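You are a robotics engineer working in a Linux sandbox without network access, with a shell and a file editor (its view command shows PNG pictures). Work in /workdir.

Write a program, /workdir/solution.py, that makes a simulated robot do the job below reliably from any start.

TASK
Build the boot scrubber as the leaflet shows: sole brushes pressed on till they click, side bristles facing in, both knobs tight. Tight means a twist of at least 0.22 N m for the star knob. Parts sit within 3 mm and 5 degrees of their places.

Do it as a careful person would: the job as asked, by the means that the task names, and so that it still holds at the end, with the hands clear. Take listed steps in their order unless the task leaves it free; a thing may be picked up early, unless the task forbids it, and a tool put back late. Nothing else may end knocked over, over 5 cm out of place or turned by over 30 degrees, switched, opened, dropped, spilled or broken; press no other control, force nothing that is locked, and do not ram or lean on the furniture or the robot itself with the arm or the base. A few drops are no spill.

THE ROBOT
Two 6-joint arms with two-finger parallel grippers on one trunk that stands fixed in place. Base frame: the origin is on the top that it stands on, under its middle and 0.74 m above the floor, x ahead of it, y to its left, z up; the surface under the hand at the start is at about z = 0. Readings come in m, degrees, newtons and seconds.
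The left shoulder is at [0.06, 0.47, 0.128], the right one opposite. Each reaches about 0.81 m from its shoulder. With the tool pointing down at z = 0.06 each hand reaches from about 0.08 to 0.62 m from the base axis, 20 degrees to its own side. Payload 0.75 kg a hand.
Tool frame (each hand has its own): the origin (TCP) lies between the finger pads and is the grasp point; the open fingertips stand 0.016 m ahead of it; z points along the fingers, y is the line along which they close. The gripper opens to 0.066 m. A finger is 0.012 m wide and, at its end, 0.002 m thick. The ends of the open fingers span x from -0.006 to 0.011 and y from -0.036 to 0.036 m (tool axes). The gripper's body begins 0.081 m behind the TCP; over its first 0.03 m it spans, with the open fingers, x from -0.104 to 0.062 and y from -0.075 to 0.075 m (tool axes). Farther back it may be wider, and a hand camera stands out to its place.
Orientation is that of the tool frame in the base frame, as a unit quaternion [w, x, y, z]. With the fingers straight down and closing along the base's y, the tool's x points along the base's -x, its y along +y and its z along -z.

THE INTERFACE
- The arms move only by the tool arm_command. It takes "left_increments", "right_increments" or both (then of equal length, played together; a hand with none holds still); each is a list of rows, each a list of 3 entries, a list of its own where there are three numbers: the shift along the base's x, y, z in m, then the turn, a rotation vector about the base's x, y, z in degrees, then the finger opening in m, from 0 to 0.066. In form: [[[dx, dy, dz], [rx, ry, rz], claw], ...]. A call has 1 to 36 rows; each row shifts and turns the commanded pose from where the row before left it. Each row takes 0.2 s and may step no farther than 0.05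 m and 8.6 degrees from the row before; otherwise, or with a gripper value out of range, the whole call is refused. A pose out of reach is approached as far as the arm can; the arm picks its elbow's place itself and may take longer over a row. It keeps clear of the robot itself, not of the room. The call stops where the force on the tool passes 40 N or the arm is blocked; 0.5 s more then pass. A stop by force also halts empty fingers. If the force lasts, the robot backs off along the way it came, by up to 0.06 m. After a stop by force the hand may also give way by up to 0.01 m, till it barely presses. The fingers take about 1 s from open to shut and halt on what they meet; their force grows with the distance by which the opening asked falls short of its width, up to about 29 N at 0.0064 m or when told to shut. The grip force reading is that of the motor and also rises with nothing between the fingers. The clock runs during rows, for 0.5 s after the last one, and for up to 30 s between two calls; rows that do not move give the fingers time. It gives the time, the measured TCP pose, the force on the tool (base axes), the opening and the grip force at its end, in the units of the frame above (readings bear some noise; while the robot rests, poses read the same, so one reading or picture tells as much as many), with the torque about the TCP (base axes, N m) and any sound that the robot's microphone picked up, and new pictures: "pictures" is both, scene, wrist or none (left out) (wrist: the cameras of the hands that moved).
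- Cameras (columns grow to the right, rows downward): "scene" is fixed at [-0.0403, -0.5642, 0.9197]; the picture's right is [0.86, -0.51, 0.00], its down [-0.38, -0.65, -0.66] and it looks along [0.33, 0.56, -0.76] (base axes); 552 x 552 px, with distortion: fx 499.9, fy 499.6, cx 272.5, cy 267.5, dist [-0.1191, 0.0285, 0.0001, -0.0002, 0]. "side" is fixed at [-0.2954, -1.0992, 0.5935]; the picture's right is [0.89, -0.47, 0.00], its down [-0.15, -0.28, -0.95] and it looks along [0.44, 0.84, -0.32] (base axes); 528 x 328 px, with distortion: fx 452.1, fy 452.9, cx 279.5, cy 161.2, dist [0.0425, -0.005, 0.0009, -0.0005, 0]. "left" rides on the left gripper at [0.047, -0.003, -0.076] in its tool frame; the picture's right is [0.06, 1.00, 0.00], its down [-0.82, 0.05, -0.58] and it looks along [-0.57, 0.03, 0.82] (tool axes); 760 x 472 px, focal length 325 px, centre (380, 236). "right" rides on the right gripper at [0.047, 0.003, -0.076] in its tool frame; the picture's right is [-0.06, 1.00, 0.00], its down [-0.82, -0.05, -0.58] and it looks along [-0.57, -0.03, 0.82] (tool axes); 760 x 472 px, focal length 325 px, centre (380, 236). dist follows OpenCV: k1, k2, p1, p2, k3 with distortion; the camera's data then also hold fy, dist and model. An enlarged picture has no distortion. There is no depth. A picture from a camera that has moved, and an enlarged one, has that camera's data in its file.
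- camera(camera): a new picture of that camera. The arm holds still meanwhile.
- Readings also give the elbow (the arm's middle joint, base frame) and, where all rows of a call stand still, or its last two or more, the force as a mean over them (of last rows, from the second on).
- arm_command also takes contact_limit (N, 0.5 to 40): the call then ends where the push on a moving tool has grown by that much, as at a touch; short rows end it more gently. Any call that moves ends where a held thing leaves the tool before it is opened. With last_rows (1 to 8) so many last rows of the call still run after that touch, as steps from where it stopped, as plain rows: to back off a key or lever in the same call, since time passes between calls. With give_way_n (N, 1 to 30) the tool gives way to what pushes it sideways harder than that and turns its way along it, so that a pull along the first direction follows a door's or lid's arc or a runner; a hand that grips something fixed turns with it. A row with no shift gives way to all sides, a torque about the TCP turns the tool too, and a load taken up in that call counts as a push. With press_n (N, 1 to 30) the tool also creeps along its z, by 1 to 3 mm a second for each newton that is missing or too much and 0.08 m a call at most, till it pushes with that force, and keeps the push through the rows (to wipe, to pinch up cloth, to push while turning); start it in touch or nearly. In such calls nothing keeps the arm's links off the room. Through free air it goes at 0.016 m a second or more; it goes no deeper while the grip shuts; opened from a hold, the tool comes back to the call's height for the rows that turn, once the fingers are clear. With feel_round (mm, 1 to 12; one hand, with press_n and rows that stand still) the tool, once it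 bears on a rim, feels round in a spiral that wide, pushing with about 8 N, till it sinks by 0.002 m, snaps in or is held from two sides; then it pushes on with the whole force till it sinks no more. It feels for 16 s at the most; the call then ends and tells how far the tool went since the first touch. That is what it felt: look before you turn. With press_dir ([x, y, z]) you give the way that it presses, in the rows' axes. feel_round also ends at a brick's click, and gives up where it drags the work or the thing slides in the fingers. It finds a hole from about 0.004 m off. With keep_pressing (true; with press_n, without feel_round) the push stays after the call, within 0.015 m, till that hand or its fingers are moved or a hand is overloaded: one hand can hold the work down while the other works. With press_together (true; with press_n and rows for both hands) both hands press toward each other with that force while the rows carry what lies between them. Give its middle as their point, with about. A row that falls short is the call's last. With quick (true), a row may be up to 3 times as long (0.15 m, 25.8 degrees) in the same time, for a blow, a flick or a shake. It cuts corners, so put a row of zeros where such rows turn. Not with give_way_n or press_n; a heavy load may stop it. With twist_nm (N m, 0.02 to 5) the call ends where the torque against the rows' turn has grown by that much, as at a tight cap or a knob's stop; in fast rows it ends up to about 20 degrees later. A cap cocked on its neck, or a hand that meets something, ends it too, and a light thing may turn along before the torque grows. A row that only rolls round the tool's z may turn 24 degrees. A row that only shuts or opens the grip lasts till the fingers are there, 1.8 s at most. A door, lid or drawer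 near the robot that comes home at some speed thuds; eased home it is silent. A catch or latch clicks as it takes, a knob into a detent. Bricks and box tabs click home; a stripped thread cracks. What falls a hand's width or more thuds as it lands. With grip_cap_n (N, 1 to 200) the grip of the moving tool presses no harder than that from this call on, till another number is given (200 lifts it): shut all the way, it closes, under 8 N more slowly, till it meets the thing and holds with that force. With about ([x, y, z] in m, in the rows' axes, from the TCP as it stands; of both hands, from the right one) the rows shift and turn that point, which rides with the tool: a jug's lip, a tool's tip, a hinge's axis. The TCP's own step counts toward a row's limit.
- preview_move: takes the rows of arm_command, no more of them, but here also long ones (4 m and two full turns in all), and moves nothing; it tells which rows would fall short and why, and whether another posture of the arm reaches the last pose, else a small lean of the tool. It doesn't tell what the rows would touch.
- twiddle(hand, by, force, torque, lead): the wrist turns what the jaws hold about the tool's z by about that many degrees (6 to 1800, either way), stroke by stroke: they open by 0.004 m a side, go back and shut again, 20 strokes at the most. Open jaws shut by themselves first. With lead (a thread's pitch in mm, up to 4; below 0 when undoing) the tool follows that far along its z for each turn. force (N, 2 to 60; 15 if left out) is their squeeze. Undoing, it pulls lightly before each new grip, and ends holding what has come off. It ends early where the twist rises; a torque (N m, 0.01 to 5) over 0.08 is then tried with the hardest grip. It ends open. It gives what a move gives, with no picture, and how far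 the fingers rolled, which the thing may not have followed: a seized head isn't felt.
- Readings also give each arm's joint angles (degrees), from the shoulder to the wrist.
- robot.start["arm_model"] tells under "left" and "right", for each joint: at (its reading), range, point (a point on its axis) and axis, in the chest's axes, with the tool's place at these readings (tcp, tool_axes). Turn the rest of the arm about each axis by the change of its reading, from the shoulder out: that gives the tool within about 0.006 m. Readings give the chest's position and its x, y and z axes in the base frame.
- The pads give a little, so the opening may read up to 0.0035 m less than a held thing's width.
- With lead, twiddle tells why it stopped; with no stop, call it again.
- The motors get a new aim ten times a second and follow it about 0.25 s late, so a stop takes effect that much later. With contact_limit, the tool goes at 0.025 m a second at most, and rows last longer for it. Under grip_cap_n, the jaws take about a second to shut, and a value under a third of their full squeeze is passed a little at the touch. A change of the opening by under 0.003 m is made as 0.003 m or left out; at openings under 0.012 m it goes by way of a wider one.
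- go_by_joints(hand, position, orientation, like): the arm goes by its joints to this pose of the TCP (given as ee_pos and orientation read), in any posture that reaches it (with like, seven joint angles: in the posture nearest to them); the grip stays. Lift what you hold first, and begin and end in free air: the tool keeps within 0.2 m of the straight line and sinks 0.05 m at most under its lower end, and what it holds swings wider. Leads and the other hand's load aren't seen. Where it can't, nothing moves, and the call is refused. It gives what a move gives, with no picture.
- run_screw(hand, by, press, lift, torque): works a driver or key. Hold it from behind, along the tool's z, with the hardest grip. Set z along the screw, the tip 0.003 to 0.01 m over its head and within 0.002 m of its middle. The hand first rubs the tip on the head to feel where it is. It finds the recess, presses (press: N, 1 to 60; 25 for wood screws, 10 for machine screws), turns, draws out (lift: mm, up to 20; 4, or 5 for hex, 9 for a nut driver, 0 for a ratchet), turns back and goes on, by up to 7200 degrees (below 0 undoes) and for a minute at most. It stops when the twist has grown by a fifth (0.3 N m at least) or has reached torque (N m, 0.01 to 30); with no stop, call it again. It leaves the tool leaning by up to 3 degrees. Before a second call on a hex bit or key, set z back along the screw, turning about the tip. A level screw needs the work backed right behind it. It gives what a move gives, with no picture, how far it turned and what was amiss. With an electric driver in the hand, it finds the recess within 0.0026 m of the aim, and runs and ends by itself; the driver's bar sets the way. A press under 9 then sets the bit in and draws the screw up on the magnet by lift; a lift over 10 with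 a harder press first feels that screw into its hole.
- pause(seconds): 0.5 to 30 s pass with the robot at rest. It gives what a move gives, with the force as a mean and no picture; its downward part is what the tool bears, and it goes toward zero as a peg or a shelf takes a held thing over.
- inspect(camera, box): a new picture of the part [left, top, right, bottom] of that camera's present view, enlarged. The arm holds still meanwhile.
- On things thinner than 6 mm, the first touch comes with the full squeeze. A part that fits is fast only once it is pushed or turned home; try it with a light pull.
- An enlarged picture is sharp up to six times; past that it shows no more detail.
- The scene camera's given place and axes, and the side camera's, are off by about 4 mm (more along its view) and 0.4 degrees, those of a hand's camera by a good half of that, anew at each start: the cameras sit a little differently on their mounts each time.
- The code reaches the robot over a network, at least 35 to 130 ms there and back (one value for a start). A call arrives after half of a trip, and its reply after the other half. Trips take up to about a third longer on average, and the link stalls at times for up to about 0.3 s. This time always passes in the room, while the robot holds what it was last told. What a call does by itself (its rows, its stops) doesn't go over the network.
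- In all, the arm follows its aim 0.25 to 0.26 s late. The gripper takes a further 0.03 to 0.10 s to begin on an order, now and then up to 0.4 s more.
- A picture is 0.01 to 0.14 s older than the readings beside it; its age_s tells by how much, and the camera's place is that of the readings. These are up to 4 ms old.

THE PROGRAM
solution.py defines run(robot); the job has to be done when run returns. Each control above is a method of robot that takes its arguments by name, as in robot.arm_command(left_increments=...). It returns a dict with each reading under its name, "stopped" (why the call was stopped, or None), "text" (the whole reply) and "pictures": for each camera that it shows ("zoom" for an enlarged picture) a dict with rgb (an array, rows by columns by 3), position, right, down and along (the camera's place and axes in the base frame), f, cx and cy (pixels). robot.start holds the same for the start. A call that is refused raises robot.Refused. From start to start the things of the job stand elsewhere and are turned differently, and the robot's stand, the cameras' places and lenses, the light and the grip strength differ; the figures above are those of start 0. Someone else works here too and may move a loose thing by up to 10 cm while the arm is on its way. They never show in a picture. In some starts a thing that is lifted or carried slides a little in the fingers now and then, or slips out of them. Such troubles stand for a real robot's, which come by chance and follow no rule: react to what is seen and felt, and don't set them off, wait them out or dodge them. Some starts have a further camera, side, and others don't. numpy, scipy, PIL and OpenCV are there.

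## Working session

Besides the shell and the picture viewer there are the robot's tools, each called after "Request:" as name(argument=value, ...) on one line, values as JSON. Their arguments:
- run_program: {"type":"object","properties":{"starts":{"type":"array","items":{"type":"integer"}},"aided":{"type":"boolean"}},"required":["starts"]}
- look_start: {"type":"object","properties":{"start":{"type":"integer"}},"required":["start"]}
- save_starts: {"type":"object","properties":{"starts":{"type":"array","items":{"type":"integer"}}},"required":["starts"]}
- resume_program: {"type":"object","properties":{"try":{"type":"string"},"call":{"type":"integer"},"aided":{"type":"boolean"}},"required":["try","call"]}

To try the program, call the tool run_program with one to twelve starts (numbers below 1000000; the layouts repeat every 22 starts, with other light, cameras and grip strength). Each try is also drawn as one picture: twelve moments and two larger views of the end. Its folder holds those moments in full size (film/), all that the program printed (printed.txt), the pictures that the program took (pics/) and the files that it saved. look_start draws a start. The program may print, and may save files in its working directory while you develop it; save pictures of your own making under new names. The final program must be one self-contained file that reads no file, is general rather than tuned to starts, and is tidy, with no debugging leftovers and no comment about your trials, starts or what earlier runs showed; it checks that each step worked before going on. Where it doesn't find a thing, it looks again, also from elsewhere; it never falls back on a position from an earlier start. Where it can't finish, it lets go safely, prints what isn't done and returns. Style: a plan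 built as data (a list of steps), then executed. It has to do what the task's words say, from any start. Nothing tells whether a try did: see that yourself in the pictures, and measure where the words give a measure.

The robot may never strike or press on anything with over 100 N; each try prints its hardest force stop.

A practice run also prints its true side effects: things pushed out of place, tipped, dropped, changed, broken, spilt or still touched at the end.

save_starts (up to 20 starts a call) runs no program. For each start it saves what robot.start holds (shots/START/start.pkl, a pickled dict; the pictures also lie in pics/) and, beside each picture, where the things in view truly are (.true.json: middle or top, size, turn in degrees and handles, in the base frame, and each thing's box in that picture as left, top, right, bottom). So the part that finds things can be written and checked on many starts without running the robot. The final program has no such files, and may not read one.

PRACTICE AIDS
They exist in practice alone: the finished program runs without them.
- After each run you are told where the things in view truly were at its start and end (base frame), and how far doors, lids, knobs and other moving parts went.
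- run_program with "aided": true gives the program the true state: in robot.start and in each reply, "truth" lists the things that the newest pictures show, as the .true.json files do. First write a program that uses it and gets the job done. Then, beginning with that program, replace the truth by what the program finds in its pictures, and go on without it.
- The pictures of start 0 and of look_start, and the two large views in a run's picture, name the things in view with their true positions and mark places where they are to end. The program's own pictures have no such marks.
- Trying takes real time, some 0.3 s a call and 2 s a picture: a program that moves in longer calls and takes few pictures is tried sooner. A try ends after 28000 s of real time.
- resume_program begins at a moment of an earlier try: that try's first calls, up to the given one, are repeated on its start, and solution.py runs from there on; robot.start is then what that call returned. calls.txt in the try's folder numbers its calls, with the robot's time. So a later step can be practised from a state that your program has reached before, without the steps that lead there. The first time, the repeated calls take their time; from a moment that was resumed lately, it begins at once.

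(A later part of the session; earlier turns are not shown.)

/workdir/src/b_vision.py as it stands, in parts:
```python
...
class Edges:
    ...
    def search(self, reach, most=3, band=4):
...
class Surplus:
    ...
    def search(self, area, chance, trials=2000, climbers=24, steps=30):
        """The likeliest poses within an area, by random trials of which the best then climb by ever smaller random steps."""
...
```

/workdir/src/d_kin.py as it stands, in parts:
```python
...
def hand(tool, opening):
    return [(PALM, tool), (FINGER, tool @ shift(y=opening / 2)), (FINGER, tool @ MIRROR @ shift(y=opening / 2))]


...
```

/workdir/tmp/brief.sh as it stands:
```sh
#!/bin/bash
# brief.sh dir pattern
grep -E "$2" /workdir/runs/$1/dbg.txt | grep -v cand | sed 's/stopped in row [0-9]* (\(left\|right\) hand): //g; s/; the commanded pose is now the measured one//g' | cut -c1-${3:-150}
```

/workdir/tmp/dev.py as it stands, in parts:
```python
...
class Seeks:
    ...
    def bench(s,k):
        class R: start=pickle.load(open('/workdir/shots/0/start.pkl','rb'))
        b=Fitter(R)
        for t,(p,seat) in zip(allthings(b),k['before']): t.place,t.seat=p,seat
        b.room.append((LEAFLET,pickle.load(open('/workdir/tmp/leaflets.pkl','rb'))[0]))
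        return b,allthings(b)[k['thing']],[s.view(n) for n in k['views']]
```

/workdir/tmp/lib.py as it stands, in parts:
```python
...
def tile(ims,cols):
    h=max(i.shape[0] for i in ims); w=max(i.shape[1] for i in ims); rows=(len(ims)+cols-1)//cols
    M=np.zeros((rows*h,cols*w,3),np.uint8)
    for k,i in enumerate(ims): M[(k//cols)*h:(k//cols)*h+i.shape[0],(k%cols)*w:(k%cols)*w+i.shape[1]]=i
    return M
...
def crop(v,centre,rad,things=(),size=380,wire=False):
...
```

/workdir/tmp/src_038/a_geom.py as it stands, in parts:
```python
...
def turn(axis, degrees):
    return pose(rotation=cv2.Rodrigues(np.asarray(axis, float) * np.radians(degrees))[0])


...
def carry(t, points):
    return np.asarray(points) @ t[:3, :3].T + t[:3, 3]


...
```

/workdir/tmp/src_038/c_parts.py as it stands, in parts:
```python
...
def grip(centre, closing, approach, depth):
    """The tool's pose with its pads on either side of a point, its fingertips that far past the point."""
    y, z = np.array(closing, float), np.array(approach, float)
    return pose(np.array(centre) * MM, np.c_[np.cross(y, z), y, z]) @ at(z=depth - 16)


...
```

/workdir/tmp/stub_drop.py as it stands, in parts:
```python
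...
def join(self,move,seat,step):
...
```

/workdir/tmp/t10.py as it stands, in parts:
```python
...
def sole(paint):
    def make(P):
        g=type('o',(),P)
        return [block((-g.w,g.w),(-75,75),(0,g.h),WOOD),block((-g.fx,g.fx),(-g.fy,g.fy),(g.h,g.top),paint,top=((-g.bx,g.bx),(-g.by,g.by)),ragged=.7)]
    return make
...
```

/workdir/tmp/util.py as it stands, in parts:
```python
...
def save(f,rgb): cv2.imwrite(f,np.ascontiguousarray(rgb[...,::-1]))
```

```bash
cd /workdir; python - <<'E'
from PIL import Image
import glob
ims=[]
for s,pat in ((79,'black'),(80,'black'),(87,'black'),(71,'side')):
    f=sorted(glob.glob(f'runs/039_start{s}/s*_{pat}*.jpg'),key=lambda f:int(f.split('/s')[-1].split('_')[0]))[-1]; print(f); ims.append(Image.open(f))
o=Image.new('RGB',(1680,840))
for k,i in enumerate(ims): o.paste(i,(840*(k%2),420*(k//2)))
o.save('tmp/v.png')
E
```

```text
runs/039_start79/s258_black.jpg
runs/039_start80/s333_black.jpg
runs/039_start87/s235_black.jpg
runs/039_start71/s1205_side.jpg
```

View /workdir/tmp/v.png

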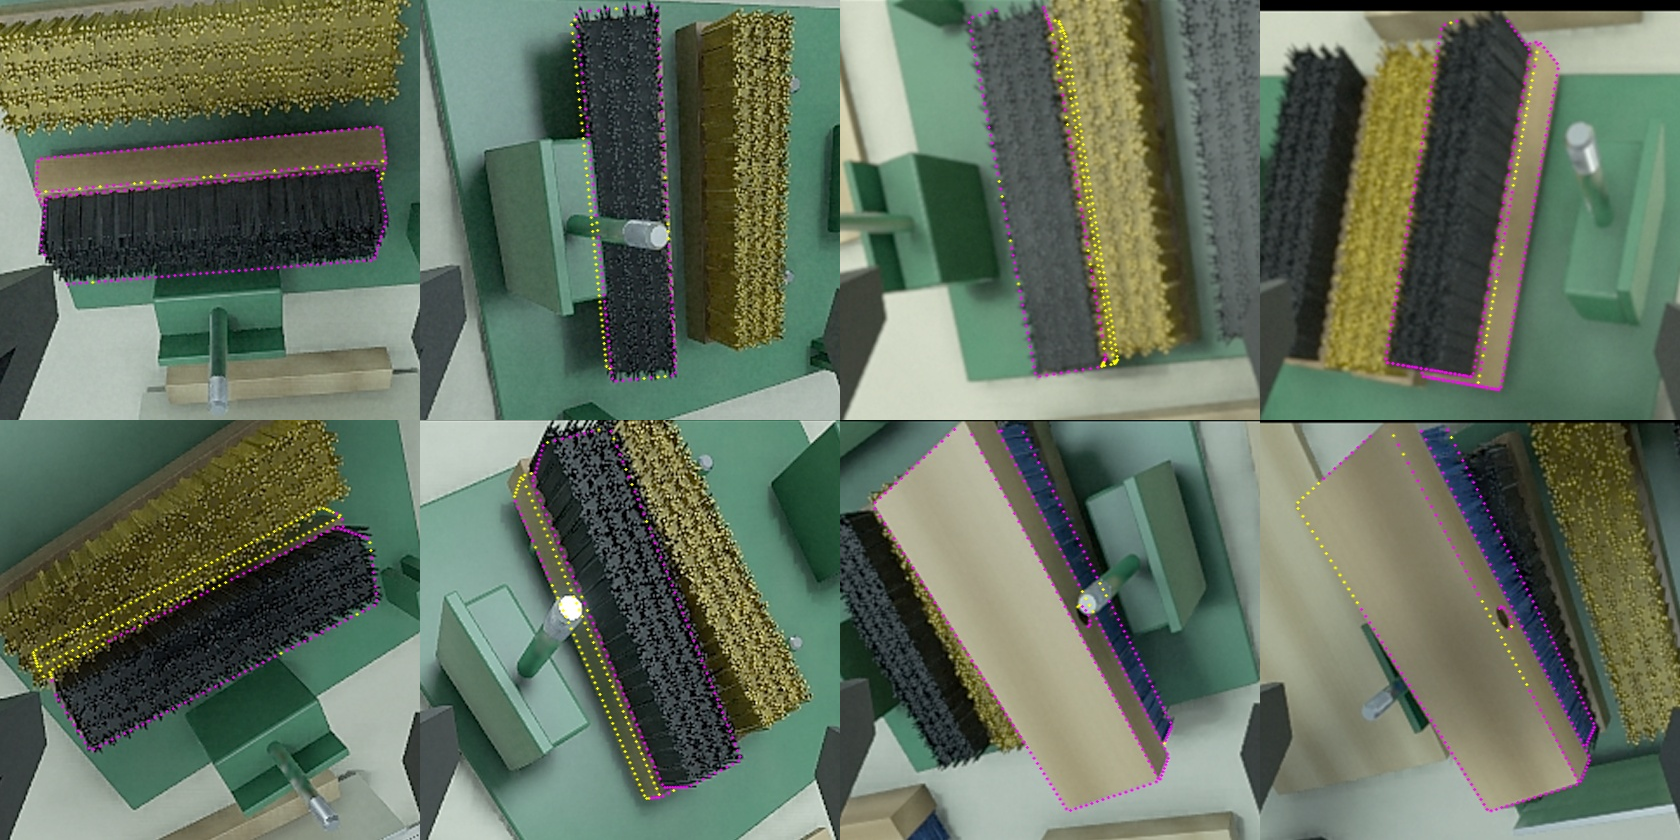

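```bash
cd /workdir; for d in runs/039* runs/038_start{46,51,63,64} runs/037*; do echo $d $(tail -1 $d/dbg.txt 2>/dev/null); done; cat > tmp/t63.py <<'E'
import re,glob,sys
tot={}
for d in sorted(glob.glob('runs/03*')):
    try: L=[l.rstrip() for l in open(d+'/dbg.txt') if 'cand' not in l]
    except: continue
    row=[]
    for i,l in enumerate(L):
        if ' press 16 ' in l:
            j=i
            while j<len(L) and ' eased ' not in L[j]: j+=1
            seg=L[i-1:j]; pr=[x for x in seg if ' press ' in x]
            snap=any('snap' in x for x in seg)
            pl=[x for x in L[:i] if ' plan ' in x and 'sole' in x and '<' in x][-1]
            g=re.search(r'<(\S+) (\S+) (\S+)\|y(\S+) t(\S+)>',pl).groups()
            pop=any('pop' in x for x in L[j-1:j+5])
            row.append(('S%d'%len(pr) if snap else 'NO')+('p' if pop else '')+'(%s%d,%d)'%(pl.split()[7][0],abs(float(g[1])),180-float(g[4])))
    ag=[x for x in L if ' again ' in x]
    if row: print(d[5:],' '.join(row),'again',len(ag))
E
python tmp/t63.py
```

```text
runs/039_start71 1209:2451 real 2.24e+03 cpu 239
runs/039_start79 261:596 real 501 cpu 113
runs/039_start80 337:835 real 739 cpu 188
runs/039_start81 1458:3209 real 2.59e+03 cpu 494
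runs/039_start87 238:620 real 586 cpu 183
runs/038_start46 824:2114 real 3.89e+03 cpu 397
runs/038_start51 624:1542 real 3.52e+03 cpu 334
runs/038_start63 551:1406 real 3.48e+03 cpu 337
runs/038_start64 577:1534 real 3.56e+03 cpu 332
runs/037_start44
runs/037_start52
030_start26 S2(l36,0) S3(l36,0) again 0
030_start28 S2(l0,0) S2p(l36,0) S2p(l36,0) again 17
030_start30 S1(l0,0) NO(l36,0) S2(l36,0) S3(l36,0) again 0
030_start32 S1(l24,0) S2p(l36,0) S2p(l36,0) again 7
030_start33 S2p(l0,0) S2p(l36,0) S2p(l36,0) again 12
030_start38 S1(l0,0) NO(l36,0) S2(l36,0) S2(l36,0) again 0
030_start39 NO(l36,0) S3p(l36,0) S3p(l36,0) again 11
030_start40 S1(l12,0) S2(l36,0) S2(l36,0) again 0
038_start46 S1(l0,0) S2p(l36,0) S3p(l36,0) again 10
038_start49 NO(l36,0) NO(l36,0) NO(l36,0) NO(l36,0) NO(l36,0) S2p(l36,0) NO(l36,0) S4(l36,0) S2(l36,0) again 0
038_start51 S1(l0,0) S2(l36,0) S3(l36,0) again 0
038_start57 S2(l36,0) S2(l36,0) again 0
038_start58 S2(l0,0) NO(l36,0) NO(l36,0) NO(l36,0) again 0
038_start59 S1(l0,0) S2(l36,0) S1(l36,0) again 0
038_start63 S2(l0,0) S2(l36,0) S2(l36,0) again 0
038_start64 S1(l0,0) S1(l36,0) S1p(l36,0) again 3
038_start65 S1(l0,0) S2(r37,12) S1(l36,0) again 0
039_start71 S1(l12,0) S4p(l36,0) NO(l36,0) NO(l36,0) NO(l36,0) NO(l36,0) NOp(l36,0) NO(l36,0) NO(l36,0) NO(l36,0) NO(l36,0) NO(l36,0) NO(l36,0) NO(l36,0) NO(l36,0) NO(l36,0) NO(l36,0) NO(l36,0) NO(l36,0) NO(l36,0) NO(l36,0) NO(l36,0) NO(l36,0) S2(l36,0) again 0
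039_start79 S1(l0,0) again 0
039_start80 S1(l0,0) S2p(l36,0) again 0
039_start81 S1(l12,0) NO(l36,0) NO(l36,0) NO(l36,0) NO(l36,0) NO(l36,0) NO(l36,0) NO(l36,0) NO(l36,0) NO(l36,0) NO(l36,0) NO(l36,0) NO(l36,0) NO(l36,0) S2(l36,0) S1(l36,0) again 0
039_start87 S1(l0,0) NO(l36,0) again 0
```

```bash
cd /workdir; for d in 030_start28 030_start33 038_start46 039_start80; do echo == $d; tmp/brief.sh $d " again |snap|pop|let go|eased" 110 | sed 's/! arm_command None heard://; s/(heard.*//' | awk -F: '$1<330' | head -44 | awk '{printf "%s\n",$0}' | grep -vE "let go.*t3[0-9]" | cut -c1-95; done | head -120
```

```text
== 030_start28
77:180     snap 
78:183 eased [-0.97 1.66 -3.85 -1.81 -0.84 -0.15] [3.30 -5.80 -6.20] 1
79:184 let go <256.2 130.3 4.3|y-108.7 t2.0> [0.20 -1.00 0.30] 1
125:256     snap 
126:259 eased [-0.73 -0.52 -4.14 -0.35 0.23 -0.07] [1.80 -4.10 7.30] 2
127:260 let go <208.3 145.6 4.2|y71.4 t0.3> [0.60 0.30 1.90] 2
128:262     pop 
133:271     snap 
189:395     snap 
190:397 eased [-1.25 -0.53 -4.81 -1.18 -0.39 -0.18] [3.20 -5.30 0.30] 3
191:399 let go <303.2 113.8 2.5|y71.4 t1.1> [1.30 -2.90 4.10] 3
192:401     pop, pop 
198:411 again 16 [-0.57 -0.42 0.38 -0.09 -0.34 -0.02] [-0.90 1.30 9.40] 1
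199:412 again 30 [-0.26 0.37 0.76 -0.32 -0.63 0.13] [-0.50 1.20 -0.60] 1
200:414 again 30 [0.68 -1.48 0.97 -1.68 -1.27 -0.02] [1.00 0.40 1.20] 1
207:433     snap 
208:435 again 16 [-0.23 -0.43 5.52 -0.22 -0.36 0.36] [-0.70 2.20 13.5] 2
209:438 again 30 [-0.53 -0.64 5.25 -0.02 -1.09 0.37] [-4.30 5.10 36.8] 2
210:440 again 30 [-0.87 -0.93 5.33 0.51 -1.89 0.40] [-3.20 5.30 31.7] 2
218:462 again 16 [3.20 -3.05 1.64 -0.65 -0.50 0.30] [-0.20 0.10 15.0] 2
219:465 again 30 [2.95 -2.80 1.50 -1.60 -1.15 0.45] [-2.30 5.20 32.5] 2
220:467 again 30 [2.95 -2.89 1.50 -1.60 -1.15 0.45] [-1.70 5.10 32.3] 2
229:489 again 16 [-0.23 -2.90 0.49 0.06 -0.38 0.24] [-2.10 4.30 20.3] 2
230:492 again 30 [0.48 -3.46 1.04 -0.56 -1.54 0.04] [0.60 -0.40 -0.20] 2
231:493 again 30 [1.05 -4.62 0.86 -1.86 -2.29 0.16] [-0.90 0.70 0.90] 2
239:515 again 16 [-1.02 -0.73 -0.23 -0.16 -0.05 0.00] [-3.60 2.50 19.7] 2
240:518 again 30 [-1.26 -0.85 -0.34 -0.28 -0.70 0.00] [-2.70 3.40 31.2] 2
241:520 again 30 [-1.30 -0.94 -0.30 0.01 -0.94 0.01] [-3.60 3.90 23.5] 2
249:542 again 16 [2.80 -3.06 1.21 -0.88 -0.78 -0.28] [0.50 -0.90 15.7] 2
250:545     snap 
250:545 again 30 [1.00 -2.01 0.96 -1.94 -1.06 -0.23] [-1.30 2.80 32.3] 3
286:622 eased [-1.17 0.72 0.11 -0.10 0.20 -0.13] [1.70 -2.30 -0.80]
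287:623 let go <222.0 30.6 7.9|y71.5 t0.3> [0.10 1.60 0.00] 3
322:700 eased [-0.23 -1.43 0.37 3.73 -1.70 -1.72] [0.40 0.40 -0.40]
323:702 let go <161.9 162.4 85.5|y70.0 t4.1> [0.40 0.60 -0.20] 0
== 030_start33
123:285     snap 
124:287 eased [1.28 -0.11 -4.15 -0.47 -1.35 0.46] [2.40 -2.90 2.90] 1
125:289 let go <297.2 113.2 4.2|y175.2 t1.5> [0.10 -0.30 0.40] 1
126:291     pop 
132:306     snap 
226:426     snap 
227:429 eased [1.34 0.14 -4.34 -0.20 -1.42 0.08] [2.90 -5.30 4.50] 2
228:430 let go <301.5 162.2 3.3|y174.8 t1.3> [0.20 0.30 0.30] 2
229:432     pop 
235:442 again 16 [0.13 -3.58 5.68 -0.99 -0.64 0.07] [-1.40 0.80 18.1] 1
236:445 again 30 [1.14 -4.58 5.37 -2.00 -0.66 -0.43] [-4.30 4.10 34.0] 1
237:447    ! arm_command the force on the tool passed its limit at 43 N (the readings are from 
237:447 again 30 [0.87 -4.05 5.56 -1.87 -0.55 -0.65] [0.00 -0.80 -0.30] 2
310:621     snap 
311:624 eased [1.15 0.04 -3.55 -0.79 -0.79 0.07] [3.00 -4.00 4.40] 3
312:625 let go <290.9 63.8 4.4|y-5.0 t1.0> [3.90 -9.40 7.50] 3
313:627     pop 
319:638 again 16 [0.68 -1.47 3.50 -0.59 -0.11 0.17] [-1.00 3.50 17.7] 2
320:641 again 30 [2.03 -3.43 3.23 -2.40 -1.23 0.18] [-1.80 4.00 30.9] 2
321:644 again 30 [2.01 -3.44 3.24 -2.53 -1.33 0.17] [-1.60 5.00 31.5] 2
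== 038_start46
81:197     snap 
82:200 eased [0.16 0.28 -0.61 -1.23 -0.56 -0.14] [5.20 -6.70 0.90] 1
83:201 let go <334.2 106.8 7.6|y178.8 t1.3> [0.90 -1.00 0.90] 1
207:403     snap 
208:406 eased [0.57 0.29 -1.35 -0.29 -0.68 -0.36] [5.90 -6.20 -3.00] 2
209:407 let go <335.0 156.8 6.6|y178.5 t0.7> [1.50 -0.90 0.50] 2
210:409     pop 
216:419 again 16 [-0.02 -2.09 2.83 -0.95 -0.34 0.27] [-1.10 0.70 16.5] 1
217:422 again 30 [0.91 -3.35 2.49 -1.99 -0.61 -0.34] [-2.90 4.30 31.1] 1
218:424    ! arm_command the force on the tool passed its limit at 41 N (the readings are from 
218:424 again 30 [0.69 -2.80 2.56 -1.97 -0.14 -0.22] [-0.20 1.00 0.20] 2
256:501     snap 
257:504 eased [0.48 0.28 -2.11 -1.72 -1.34 0.01] [3.30 -5.00 -0.90] 3
258:505     pop 
258:505 let go <333.2 57.2 6.7|y179.7 t2.2> [1.30 -2.80 3.20] 2
265:518 again 16 [1.61 -1.02 0.92 -0.50 -0.17 -0.17] [-4.10 4.70 14.8] 2
266:520 again 30 [2.44 -1.84 0.77 -1.54 -0.23 -0.09] [-4.00 3.50 29.3] 2
267:523 again 30 [2.42 -1.74 0.75 -1.65 -0.22 -0.21] [-2.90 2.60 25.0] 2
275:541 again 16 [0.20 -0.52 2.41 -0.41 0.02 -0.40] [-1.50 1.70 15.3] 2
276:543 again 30 [1.04 -2.06 2.25 -1.67 -0.27 -0.81] [-3.20 6.40 34.1] 2
277:546 again 30 [1.30 -1.88 2.06 -2.21 0.69 -0.84] [-3.80 5.90 25.7] 2
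285:563     snap 
285:563 again 16 [0.61 -1.36 0.11 -0.32 0.14 -0.13] [-3.00 2.00 13.7] 3
323:643 eased [-0.09 0.39 0.38 -2.36 -0.64 -0.11] [0.10 -1.50 -2.80]
324:645 let go <227.3 107.6 8.6|y-0.7 t2.4> [1.20 -0.50 0.50] 3
== 039_start80
102:238     snap 
103:241 eased [0.48 -0.48 -0.35 -0.53 -0.46 -0.22] [0.80 -1.20 1.80] 1
104:242 let go <349.7 111.4 7.6|y-179.9 t0.6> [-0.60 0.20 0.80] 1
219:496     snap 
220:499 eased [0.51 -0.65 -1.05 -0.26 -1.01 -0.36] [4.90 -5.70 0.10] 2
221:500 let go <349.8 161.7 6.1|y179.9 t1.0> [0.20 -1.30 -0.40] 2
222:503     pop 
227:511     snap 
```

```bash
cd /workdir; sed -n 48,68p src/d_kin.py; cat > tmp/t64.py <<'E'
import sys; sys.path.insert(0,'/workdir/tmp')
from dev import *
F=np.eye(4); sole=at(50,ROW_Y,PLATE_TOP)
for yaw in range(0,360,45):
    row=[]
    for lean in (0,8,15):
        tool=sole@at(z=SOLE_TOP)@turn(Y,-lean)@turn(Z,yaw)@grip((0,0,0),X,-Z,0)
        pts=np.vstack([carry(p,s.probes) for s,p in hand(tool,0)])
        row.append(round(FRAME.shape.gap(F,pts)*1e3,1))
    print(yaw,row)
for off in (0,12,24,36,48):
    row=[]
    for op in (.039,.043,.047):
        tool=sole@grip((0,off,SOLE_TOP-11),X,-Z,11)
        pts=np.vstack([carry(p,s.probes) for s,p in hand(tool,op)])
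        row.append((round(FRAME.shape.gap(F,pts)*1e3,1),round(YELLOW_SOLE.shape.gap(at(0,ROW_Y,PLATE_TOP),pts)*1e3,1)))
    print('grip',off,[tuple(map(float,r)) for r in row])
E
python tmp/t64.py; tmp/brief.sh 039_start81 "mud bar|held thing|SETBACK" 110 | sed -n 6,30p
```

```text
# ---------------------------------------------------------------- the robot's body and the room, in mm

BASE = Shape([rod(0, 0, 105, (-128, -116)), rod(0, 0, 74, (-116, -49), taper=0.8), rod(0, 0, 55, (-49, 35))])
BASE_BERTH = Shape([rod(0, 0, 100, (-128, -49), sides=24), rod(0, 0, 55, (-49, 35))])
UPPER_LINK = Shape([block((-25, 25), (-32, 32), (0, 325)), block((25, 85), (-45, 45), (272, 325))], 8)
FORE_LINK = Shape([block((-20, 70), (-45, 45), (-25, 25)), block((70, 200), (-28, 28), (-25, 25)),
                   block((200, 325), (-36, 36), (-30, 30))], 8)
PALM = Shape([block((-25, 23), (-76, 76), (-96, -72)), block((-40, 20), (-32, 32), (-200, -84)),
              block((23, 62), (-11, 11), (-92, -70)),
              block((-116, -40), (-24, 24), (-134, -115)), block((-116, -55), (-24, 24), (-115, -96), top=((-110, -98), (-24, 24)))])
FINGER = Shape([block((-24, 22), (4.5, 28), (-72, -45), top=((-29, 28), (2.5, 27))),
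                block((-29, 28), (2.5, 27), (-45, -25), top=((-20, 22), (1.5, 20))),
                block((-20, 22), (1.5, 20), (-25, 0), top=((-7, 12), (0.3, 8))),
                block((-7, 12), (0.3, 8), (0, 16), top=((-4, 8), (0, 2.5)))], 2)
MIRROR = np.diag([1.0, -1.0, 1.0, 1.0])


def hand(tool, opening):
    return [(PALM, tool), (FINGER, tool @ shift(y=opening / 2)), (FINGER, tool @ MIRROR @ shift(y=opening / 2))]


0 [np.float64(10.3), np.float64(14.1), np.float64(17.7)]
45 [np.float64(4.6), np.float64(8.9), np.float64(14.2)]
90 [np.float64(9.2), np.float64(13.8), np.float64(17.5)]
135 [np.float64(4.6), np.float64(8.9), np.float64(14.2)]
180 [np.float64(10.3), np.float64(14.1), np.float64(17.7)]
225 [np.float64(5.1), np.float64(9.0), np.float64(14.1)]
270 [np.float64(10.0), np.float64(13.7), np.float64(12.0)]
315 [np.float64(5.1), np.float64(9.0), np.float64(14.1)]
grip 0 [(-1.7, 3.7), (-2.8, 2.3), (-3.2, 1.4)]
grip 12 [(-1.4, 3.7), (-2.7, 2.3), (-3.4, 1.4)]
grip 24 [(-1.7, 3.7), (-2.7, 2.3), (-3.1, 1.4)]
grip 36 [(3.7, 3.7), (3.0, 2.3), (2.0, 1.4)]
grip 48 [(4.2, 3.7), (3.5, 2.3), (3.5, 1.4)]
164:355 SETBACK test drop
171:363 seek mud bar <460.4 106.0 8.7|y11.7 t0.7>
271:550 SETBACK the black sole brush wouldn't go on
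286:571 seek mud bar <460.4 105.7 8.7|y-168.4 t0.6>
387:757 SETBACK the black sole brush wouldn't go on
402:779 seek mud bar <460.6 105.5 8.6|y-168.8 t0.6>
409:801 SETBACK the black sole brush has moved
415:809 seek mud bar <460.6 105.5 8.6|y-168.8 t0.6>
602:1232 SETBACK test drop
609:1240 seek mud bar <460.4 105.4 8.7|y-168.8 t0.7>
645:1313 seek mud bar <460.4 105.3 8.7|y-168.8 t0.7>
649:1324 seek mud bar None
663:1360 seek mud bar None
677:1393 seek mud bar None
677:1393 SETBACK the mud bar wasn't found
680:1393 seek mud bar <460.4 105.3 8.7|y-168.8 t0.7>
684:1405 seek mud bar <460.2 107.0 9.6|y11.5 t1.0>
684:1405 plan mud bar 24 -0 left <0.0 0.0 48.0|y90.0 t180.0> <277.9 19.2 7.8|y-87.7 t0.1> 0.027 0.016
692:1425    ! arm_command the held thing left the tool the held thing left the tool (stopped in row 7 (left ha
692:1425 SETBACK the left arm was stopped: the held thing left the tool
699:1433 seek mud bar <458.9 105.1 8.9|y-168.7 t0.7>
703:1445 seek mud bar None
717:1481 seek mud bar <458.6 105.6 8.9|y-168.6 t1.3>
721:1491 seek mud bar None
735:1526 seek mud bar <458.8 105.5 8.8|y-168.7 t1.3>
```

```bash
cd /workdir; awk -F: '$1==649 || $1==703 || $1==684' runs/039_start81/dbg.txt | grep cand | cut -c1-140 | head -16; cat > tmp/t65.py <<'E'
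import sys,io; sys.path.insert(0,'/workdir/tmp')
from dev import *
S=Seeks('039_start81'); rows=[]
for n in (649,703,684):
    k=[k for k in S.seeks if k['n']==n and k['thing']==10][0]; b,t,vs=S.bench(k)
    H=[k for k in S.seeks if k['n']==684][0]['after']@at(z=-8)
    for v in vs:
        rows.append(crop(v,carry(H,(0,0,.03)),.11,[(HELD_BAR.shape,H)],400))
        w=copy.copy(v); w.rgb=np.uint8(np.dstack([v.paints[WOOD],v.blind*.5,v.paints[SHINE]])*255); rows.append(crop(w,carry(H,(0,0,.03)),.11,[],400))
save('/workdir/tmp/v.png',tile(rows,4))
E
python tmp/t65.py
```

```text
684:1405   cand mud bar in its holder <460.1 107.1 1.7|y11.5 t1.0> 0.638 0.761 1.67 0.18 0 0 0 3.45
684:1405   cand mud bar in its holder <460.1 107.1 1.7|y-168.5 t1.0> 0.637 0.761 1.67 0.18 0 0 0 3.44
```

View /workdir/tmp/v.png

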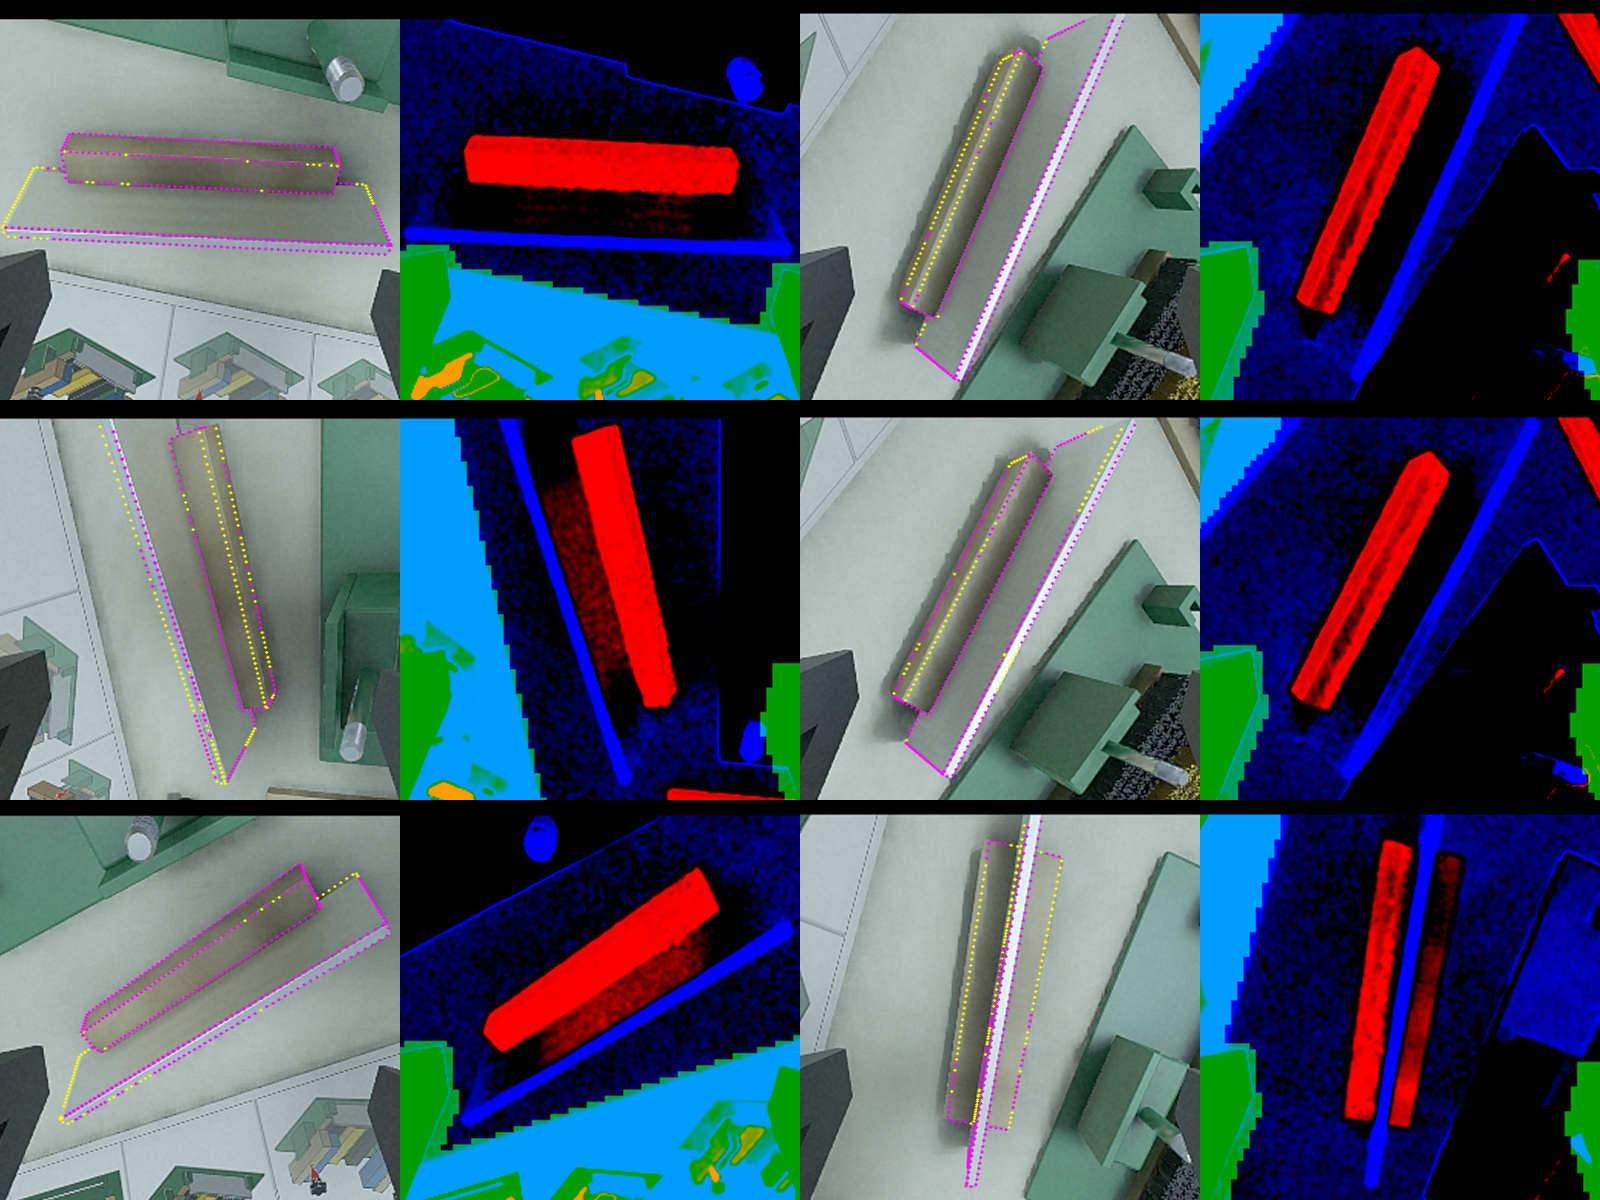

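```bash
cd /workdir && wc -l src/*.py && cat src/h_job.py && cat tmp/ed.py
```

```text
    66 src/a_geom.py
   444 src/b_vision.py
   150 src/c_parts.py
    79 src/d_kin.py
   224 src/e_arm.py
   339 src/f_bench.py
   305 src/g_work.py
   311 src/h_job.py
  1918 total


# ---------------------------------------------------------------- fitting the parts

EASY_PUSH, TIGHT_ENOUGH, STROKE, KNOB_OPENING = 5, 0.38, 240, 0.054


class Fitter(Handler):
    """Brings each part to its seat on the frame and makes it fast."""

    def __init__(self, robot):
        super().__init__(robot)
        self.placed, self.last_move = {}, None
        self.bar_ends = itertools.cycle([at(90), turn(Z, 180) @ at(90)])

    def fetch(self, thing, seat, step):
        """Picks a part up in a grip that suits its seat, setting it down on the way as often as that takes."""
        for _ in range(5):
            self.examine(thing)
            goals = [(self.frame.place @ seat @ twin, 0) for twin in thing.kind.twins]
            move = self.plan(thing, thing.place, thing.kind.fitting, goals, step.rise * MM)
            if move:
                self.take(thing, move)
                return move
            move = self.plan_stage(thing, goals, step.rise * MM)
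            if not move:
                break
            self.take(thing, move)
            self.set_down(move)
        raise Setback(f"there is no way to get hold of the {thing.kind.name}")

    # ---- ways of joining; tool is the pose of the tool that seats the held part

    @staticmethod
    def height(arm, tool):
        return offset(arm.tool, tool)[2] / MM

    def tip_in(self, arm, tool, meet):
        """Starts the bar in its slots: one end first, which is pushed against its slot's end while the other is lowered."""
        hold = arm.load[1] @ next(self.bar_ends)

        def held(along, aside, height, swing, tilt):
            return tool @ hold @ at(along, aside, height) @ turn(Z, swing) @ turn(Y, tilt) @ inv(hold)

        arm.close_in(held(-4.5, 0, 0, 0, 4), -Z, meet + np.array([18, 10, 4]))
        way = [held(-4.5, 1.5 * np.sin(np.pi * k / 3), meet + 2 - 8 * k / 18, 0, 4) for k in range(1, 19)]
        way += [held(along, 0, meet - 6, 0, 4) for along in range(-3, 4)]
        way += [held(3, 0, meet - 6, 0.6 * np.sin(np.pi * k / 3), 4 - 4.5 * k / 24) for k in range(1, 25)]
        arm.follow([arm.linkage.joints(place, arm.joints) for place in way], free=False)
        arm.close_in(tool, -Z, (meet - 10,), free=False)
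        note("tipped", e6(arm.tool, tool), arm.force, arm.opening)  #D
        return self.height(arm, tool) < meet - 3.5

    def engage(self, arm, tool, meet):
        """Whether the held part could be started on its pins or stud, which it meets so many mm above its seat."""
        arm.close_in(tool, -Z, meet + np.array([18, 10, 4]), contact_limit=20)
        note("over", e6(arm.tool, tool))  #D
        arm.close_in(tool, -Z, (meet - 7,), free=False)
        note("lower", meet - 7, e6(arm.tool, tool), arm.force, arm.opening)  #D
        if self.height(arm, tool) > meet - 3.5:
            arm.press(7, [STILL] * 3, feel_round=4)
            note("felt", e6(arm.tool, tool), arm.force, arm.opening)  #D
        return self.height(arm, tool) < meet - 3.5 and np.linalg.norm(offset(arm.tool, tool)[:2]) < 0.006

    def clicked(self):
        """How many more things were heard to click home, and not to come off again, than there are sole brushes fitted."""
        return self.left.clicks + self.right.clicks - len(self.soles())

    def click_home(self, arm, tool):
        if self.height(arm, tool) > 2:
            arm.close_in(tool, -Z, (0,), free=False)
        for force in (16, 30, 30, 30):
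            if self.clicked() < 1:
                arm.press(force, give_way_n=2)
                note("press", force, e6(arm.tool, tool), arm.force, arm.clicks)  #D
        clicked = self.clicked() > 0
        arm.press(EASY_PUSH, give_way_n=2)
        note("eased", e6(arm.tool, tool), arm.force, arm.clicks)  #D
        return clicked

    def press_again(self):
        """Presses the sole brushes home with shut fingers, one after the other, if one was heard to come off."""
        for sole, arm in itertools.product(reversed(self.soles()), self.arms.values()):
            tools = (sole.place @ twin @ grip((0, 0, SOLE_TOP), X, -Z, 0) for twin in sole.kind.twins)
            tool = first(tool for tool in tools if self.stance(arm, tool, sole, 0) is not None)
            if self.clicked() < 0 and tool is not None:
                self.make_room(arm)
                self.travel(arm, arm.reach(raised(tool, 0.04)), 0)
                arm.close_in(tool, -Z, (20, 8, -2), free=False)
                for force in (16, 30, 30):
                    if self.clicked() < 0:
                        arm.press(force, give_way_n=2)
                        note("again", force, e6(arm.tool, tool), arm.force, arm.clicks)  #D
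                arm.go(raised(tool, 0.04), 0.008, free=False)
                self.park(arm)
        if self.clicked() < 0:
            raise Setback("a sole brush has come off")

    def slide_home(self, arm, tool):
        """Pushes the part down gently, rocking it about the upright where it sticks."""
        heights = [self.height(arm, tool)]
        for force, rock in ((6, 0), (6, 0), (8, 0.7), (8, 1.3), (12, 1.3)):
            rows = [np.r_[0, 0, 0, np.radians(rock * way) * Z] for way in (1, 1, 1, -1, -1, -1, -1, -1, -1, 1, 1, 1)]
            arm.press(force, rows + [STILL] * 6, give_way_n=2)
            heights.append(self.height(arm, tool))
            note("slid", force, rock, e6(arm.tool, tool), arm.force, arm.opening)  #D
            if heights[-1] < 2.5 and heights[-2] - heights[-1] < 0.5:
                break
        arm.press(1, give_way_n=1)
        note("eased", e6(arm.tool, tool), arm.force)  #D
        return heights[-1] < 3.5

    def roll_range(self, arm, knob):
        """How far the wrist may be wound back and forth from where it is, as two of its readings."""
        ends = []
        for way in (-10, 10):
            end = arm.wound
            while abs(end + way) < 168 and self.clearance(
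                    arm, arm.joints + ROLL * (end + way - arm.wound) * arm.linkage.mirror, KNOB_OPENING, (knob,)) > 0.006:
                end += way
            ends.append(end)
        return ends

    def start_thread(self, arm, tool):
        room = self.roll_range(arm, arm.load[0])[1] - arm.wound
        arm.roll(min(room, 120), twist_nm=0.15)
        note("started", room, e6(arm.tool, tool), arm.force, arm.twist)  #D
        arm.press(1, give_way_n=1)
        return True

    def regrip(self, move, posture, degrees):
        """Lets go of the knob, winds the wrist back by whole lobes, and grips it again."""
        arm, middle = move.arm, move.arm.linkage.tool(posture)
        arm.centre_on(posture)
        arm.fingers(KNOB_OPENING)
        for swings in ((-degrees,), (60, -60), (60, -60)):
            for swing in swings:
                arm.roll(swing)
            arm.lag = np.where(ROLL, arm.lag, arm.lag + 0.8 * (arm.aim - arm.q - arm.lag))
            note("back", e6(arm.tool, middle)[:3])  #D
            if apart(arm.tool, middle)[0] < 0.0035:
                break
            arm.centre_on(posture)
        arm.fingers(0)
        self.check_grip(move)

    def tighten(self, knob):
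        """Turns a knob stroke by stroke till it meets its seat, and on in small steps till the twist is enough."""
        move = self.plan(knob, knob.place, KNOB.fitting, [(knob.place, 0)], 0, lift=0)
        if not move:
            raise Setback("there is no way to get hold of the star knob")
        arm = move.arm
        self.grasp(knob, move)
        self.check_grip(move)
        keep(self, arm=arm.side)  #D
        middle, (least, most), idle = knob.place @ move.grip, self.roll_range(arm, knob), []
        middle[2, 3] = (self.frame.place @ STUD_ENDS[0] @ move.grip)[2, 3] + 0.002
        posture = arm.linkage.joints(middle, arm.joints)
        note("range", least, most, arm.wound)  #D
        for _ in range(int(3600 / np.clip(most - least - 60, 60, STROKE))):
            met = arm.roll(min(most - arm.wound, STROKE), twist_nm=0.12)["stopped"]
            note("stroke", arm.wound, e6(arm.tool, middle)[:3], arm.force, arm.twist, arm.opening, met and met[:30])  #D
            if not met:
                idle.append(arm.twist)
            enough = TIGHT_ENOUGH + np.clip(np.median(idle or [0.05]), 0, 0.15)
            for _ in range(12 if met else 0):
                if arm.twist < enough and arm.wound < most:
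                    arm.roll(3)
                    note("nip", arm.wound, arm.twist)  #D
            if arm.twist >= enough:
                arm.fingers(KNOB_OPENING)
                arm.go(arm.tool @ KNOB.back_off, 0.01)
                knob.place = pose(knob.place[:3, 3], (arm.tool @ inv(move.grip))[:3, :3])
                return
            self.regrip(move, posture, min(STROKE, (arm.wound - least) // 60 * 60))
        raise Setback("the star knob didn't get tight")

    # ---- steps

    def put_on(self, step):
        """Fetches a part, joins it to a free seat and lets go of it."""
        self.take_stock(self.overview())
        seats = [seat for seat in step.seats if all(apart(seat, part.seat)[0] > 0.02 for part in self.placed.values())]
        seat = max(seats, key=lambda seat: np.linalg.norm((self.frame.place @ seat)[:3, 3] - self.right.linkage.shoulder))

        def rank(part):
            if part.place is None:
                return 3 * part.tries + 2
            return -99 if self.on_frame(part) else 3 * part.tries - part.place[2, 2]

        thing = min((part for part in self.parts if part.kind is step.kind and not part.fitted), key=rank)
        thing.tries += 1
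        move = self.fetch(thing, seat, step)
        seat = min((seat @ twin for twin in thing.kind.twins), key=lambda seat: apart(self.frame.place @ seat, move.target)[1])
        keep(self, seat=seat, step=PLAN.index(step))  #D
        self.join(move, seat, step)

    def join(self, move, seat, step):
        arm, thing = move.arm, move.arm.load[0]
        for _ in range(5):
            try:
                tool = self.line_up(move, seat, step.rise * MM)
                if step.start(self, arm, tool, step.meet) and step.join(self, arm, tool):
                    self.placed[step], thing.seat = thing, seat
                    return self.let_go(move)
            except Setback as trouble:
                note("trouble", trouble)  #D
                if thing.fitted:
                    raise
            self.check_grip(move)
            sunk = (self.frame.place @ seat)[2, 3] + (step.meet + 12) * MM - (arm.tool @ arm.load[1])[2, 3]
            arm.go(raised(arm.tool, max(sunk, 0)), 0.008)
        raise Setback(f"the {thing.kind.name} wouldn't go on")

    def check_seat(self, step, highest):
        """Looks whether a step's part sits in its place, so many mm above it at the most; if not, it counts as loose."""
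        thing, arm = self.placed[step], self.last_move.arm
        seat = min(step.seats, key=lambda seat: apart(seat, thing.seat)[0])
        thing.place = self.frame.place @ thing.seat if thing.place is None else thing.place
        thing.place = raised(thing.place, max(0, (self.frame.place @ seat)[2, 3] - thing.place[2, 3]))
        thing.views = self.look_round(thing, arm, 50)
        self.park(arm)
        frame, part = self.measure(thing, thing.place, thing.views, ((2, 2, 4), (2, 2, 10 if thing.kind is KNOB else 2)), self.frame.place)
        found = inv(frame.place) @ part.place
        miss = min((offset(found, seat @ twin) for twin in thing.kind.twins), key=lambda miss: np.linalg.norm(miss[3:]))
        askew = np.degrees(np.linalg.norm(miss[3:5 if thing.kind is KNOB else 6]))
        note("SEAT", thing.kind.name, part.quality, miss * np.repeat([1000, 57.3], 3))  #D
        thing.place, thing.seat = self.frame.place @ found, found
        if part.quality < 0.25 or np.linalg.norm(miss[:2]) > 0.004 or miss[2] > highest * MM or askew > 5 + highest / 2:
            del self.placed[step]
            thing.seat = None
            raise Setback(f"the {thing.kind.name} isn't in its place")

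    def carry_out(self, step):
        self.check_frame()
        if step not in self.placed:
            self.put_on(step)
        if step.kind is KNOB:
            self.check_seat(step, 10)
            self.tighten(self.placed[step])
        if step.join is Fitter.click_home:
            self.press_again()
        self.check_seat(step, 4)
        self.placed[step].views = []

    def recover(self):
        """Puts back what is still held, and gets the hands clear."""
        for arm in self.arms.values():
            if arm.load:
                move = self.last_move
                try:
                    self.check_grip(move)
                    move.target, move.leaving = move.source, move.taking
                    self.set_down(move)
                except Setback:
                    if arm.load:
                        arm.load[0].place, arm.load = None, None
            if apart(arm.tool, PARKED[arm.side])[0] > 0.03:
                arm.fingers(max(arm.claw, arm.opening + 0.012))
                backs = (arm.linkage.joints(arm.tool @ shift(z=-back), arm.joints) for back in (0.05, 0.025, 0))
                arm.follow(arm.sweep(arm.joints, first(backs)))
                self.park(arm)

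    def persist(self, action, *arguments):
        """Whether an action could be brought off within a few tries."""
        for self.setbacks in range(8):
            try:
                action(*arguments)
                return True
            except (Setback, self.robot.Refused) as trouble:
                note("SETBACK", trouble)  #D
                print("Setback:", trouble)
            try:
                self.recover()
            except (Setback, self.robot.Refused) as trouble:
                note("SETBACK in recover", trouble)  #D
                print("Setback:", trouble)
        return False


# ---------------------------------------------------------------- the plan

class Step:
    """One part to fit. meet: its height over its seat, in mm, where it first touches; rise: where it is lined up."""

    def __init__(self, what, kind, seats, start, join, meet, rise):
        self.what, self.kind, self.seats, self.start, self.join, self.meet, self.rise = what, kind, seats, start, join, meet, rise


OUTER_PINS = [at(s * PIN_GAP, ROW_Y, PLATE_TOP) for s in (-1, 1)]
FACING_IN = [at(s * STUD_X, ROW_Y, PEDESTAL_TOP + SIDE_HALF) @ turn(Z, 90 + 90 * s) for s in (-1, 1)]
STUD_ENDS = [at(s * STUD_X, ROW_Y, PEDESTAL_TOP + 2 * SIDE_HALF) for s in (-1, 1)]
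PLAN = [
    Step("yellow sole brush on the middle pins", YELLOW_SOLE, [at(0, ROW_Y, PLATE_TOP)], Fitter.engage, Fitter.click_home, 12, 63),
    Step("first black sole brush on outer pins", BLACK_SOLE, OUTER_PINS, Fitter.engage, Fitter.click_home, 12, 63),
    Step("second black sole brush on outer pins", BLACK_SOLE, OUTER_PINS, Fitter.engage, Fitter.click_home, 12, 63),
    Step("mud bar in its slots", BAR, [at(0, SLOT_Y, PLATE_TOP)], Fitter.tip_in, Fitter.slide_home, 34.5, 60),
    Step("first side brush on its stud", SIDE_BRUSH, FACING_IN, Fitter.engage, Fitter.slide_home, 62.2, 88),
    Step("second side brush on its stud", SIDE_BRUSH, FACING_IN, Fitter.engage, Fitter.slide_home, 62.2, 88),
    Step("first star knob tight", KNOB, STUD_ENDS, Fitter.engage, Fitter.start_thread, 13, 36),
    Step("second star knob tight", KNOB, STUD_ENDS, Fitter.engage, Fitter.start_thread, 13, 36),
]


def run(robot):
    fitter, to_do = Fitter(robot), list(PLAN)
    if fitter.persist(fitter.get_bearings):
        while to_do and fitter.persist(fitter.carry_out, to_do[0]):
            print("Done:", to_do.pop(0).what)
    for step in to_do:
        print("Not done:", step.what)
V='/workdir/src/b_vision.py'; P='/workdir/src/c_parts.py'; K='/workdir/src/d_kin.py'; A='/workdir/src/e_arm.py'; B='/workdir/src/f_bench.py'; W='/workdir/src/g_work.py'; J='/workdir/src/h_job.py'
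def sub(f,a,b):
    s=open(f).read(); assert s.count(a)==1,(f,a,s.count(a)); open(f,'w').write(s.replace(a,b))
def span(f,a,b,new):
    """replace from the start of a up to the start of b"""
    s=open(f).read(); assert s.count(a)==1,(f,a,s.count(a)); i=s.index(a); j=s.index(b,i+1) if b else len(s); open(f,'w').write(s[:i]+new+s[j:])
```

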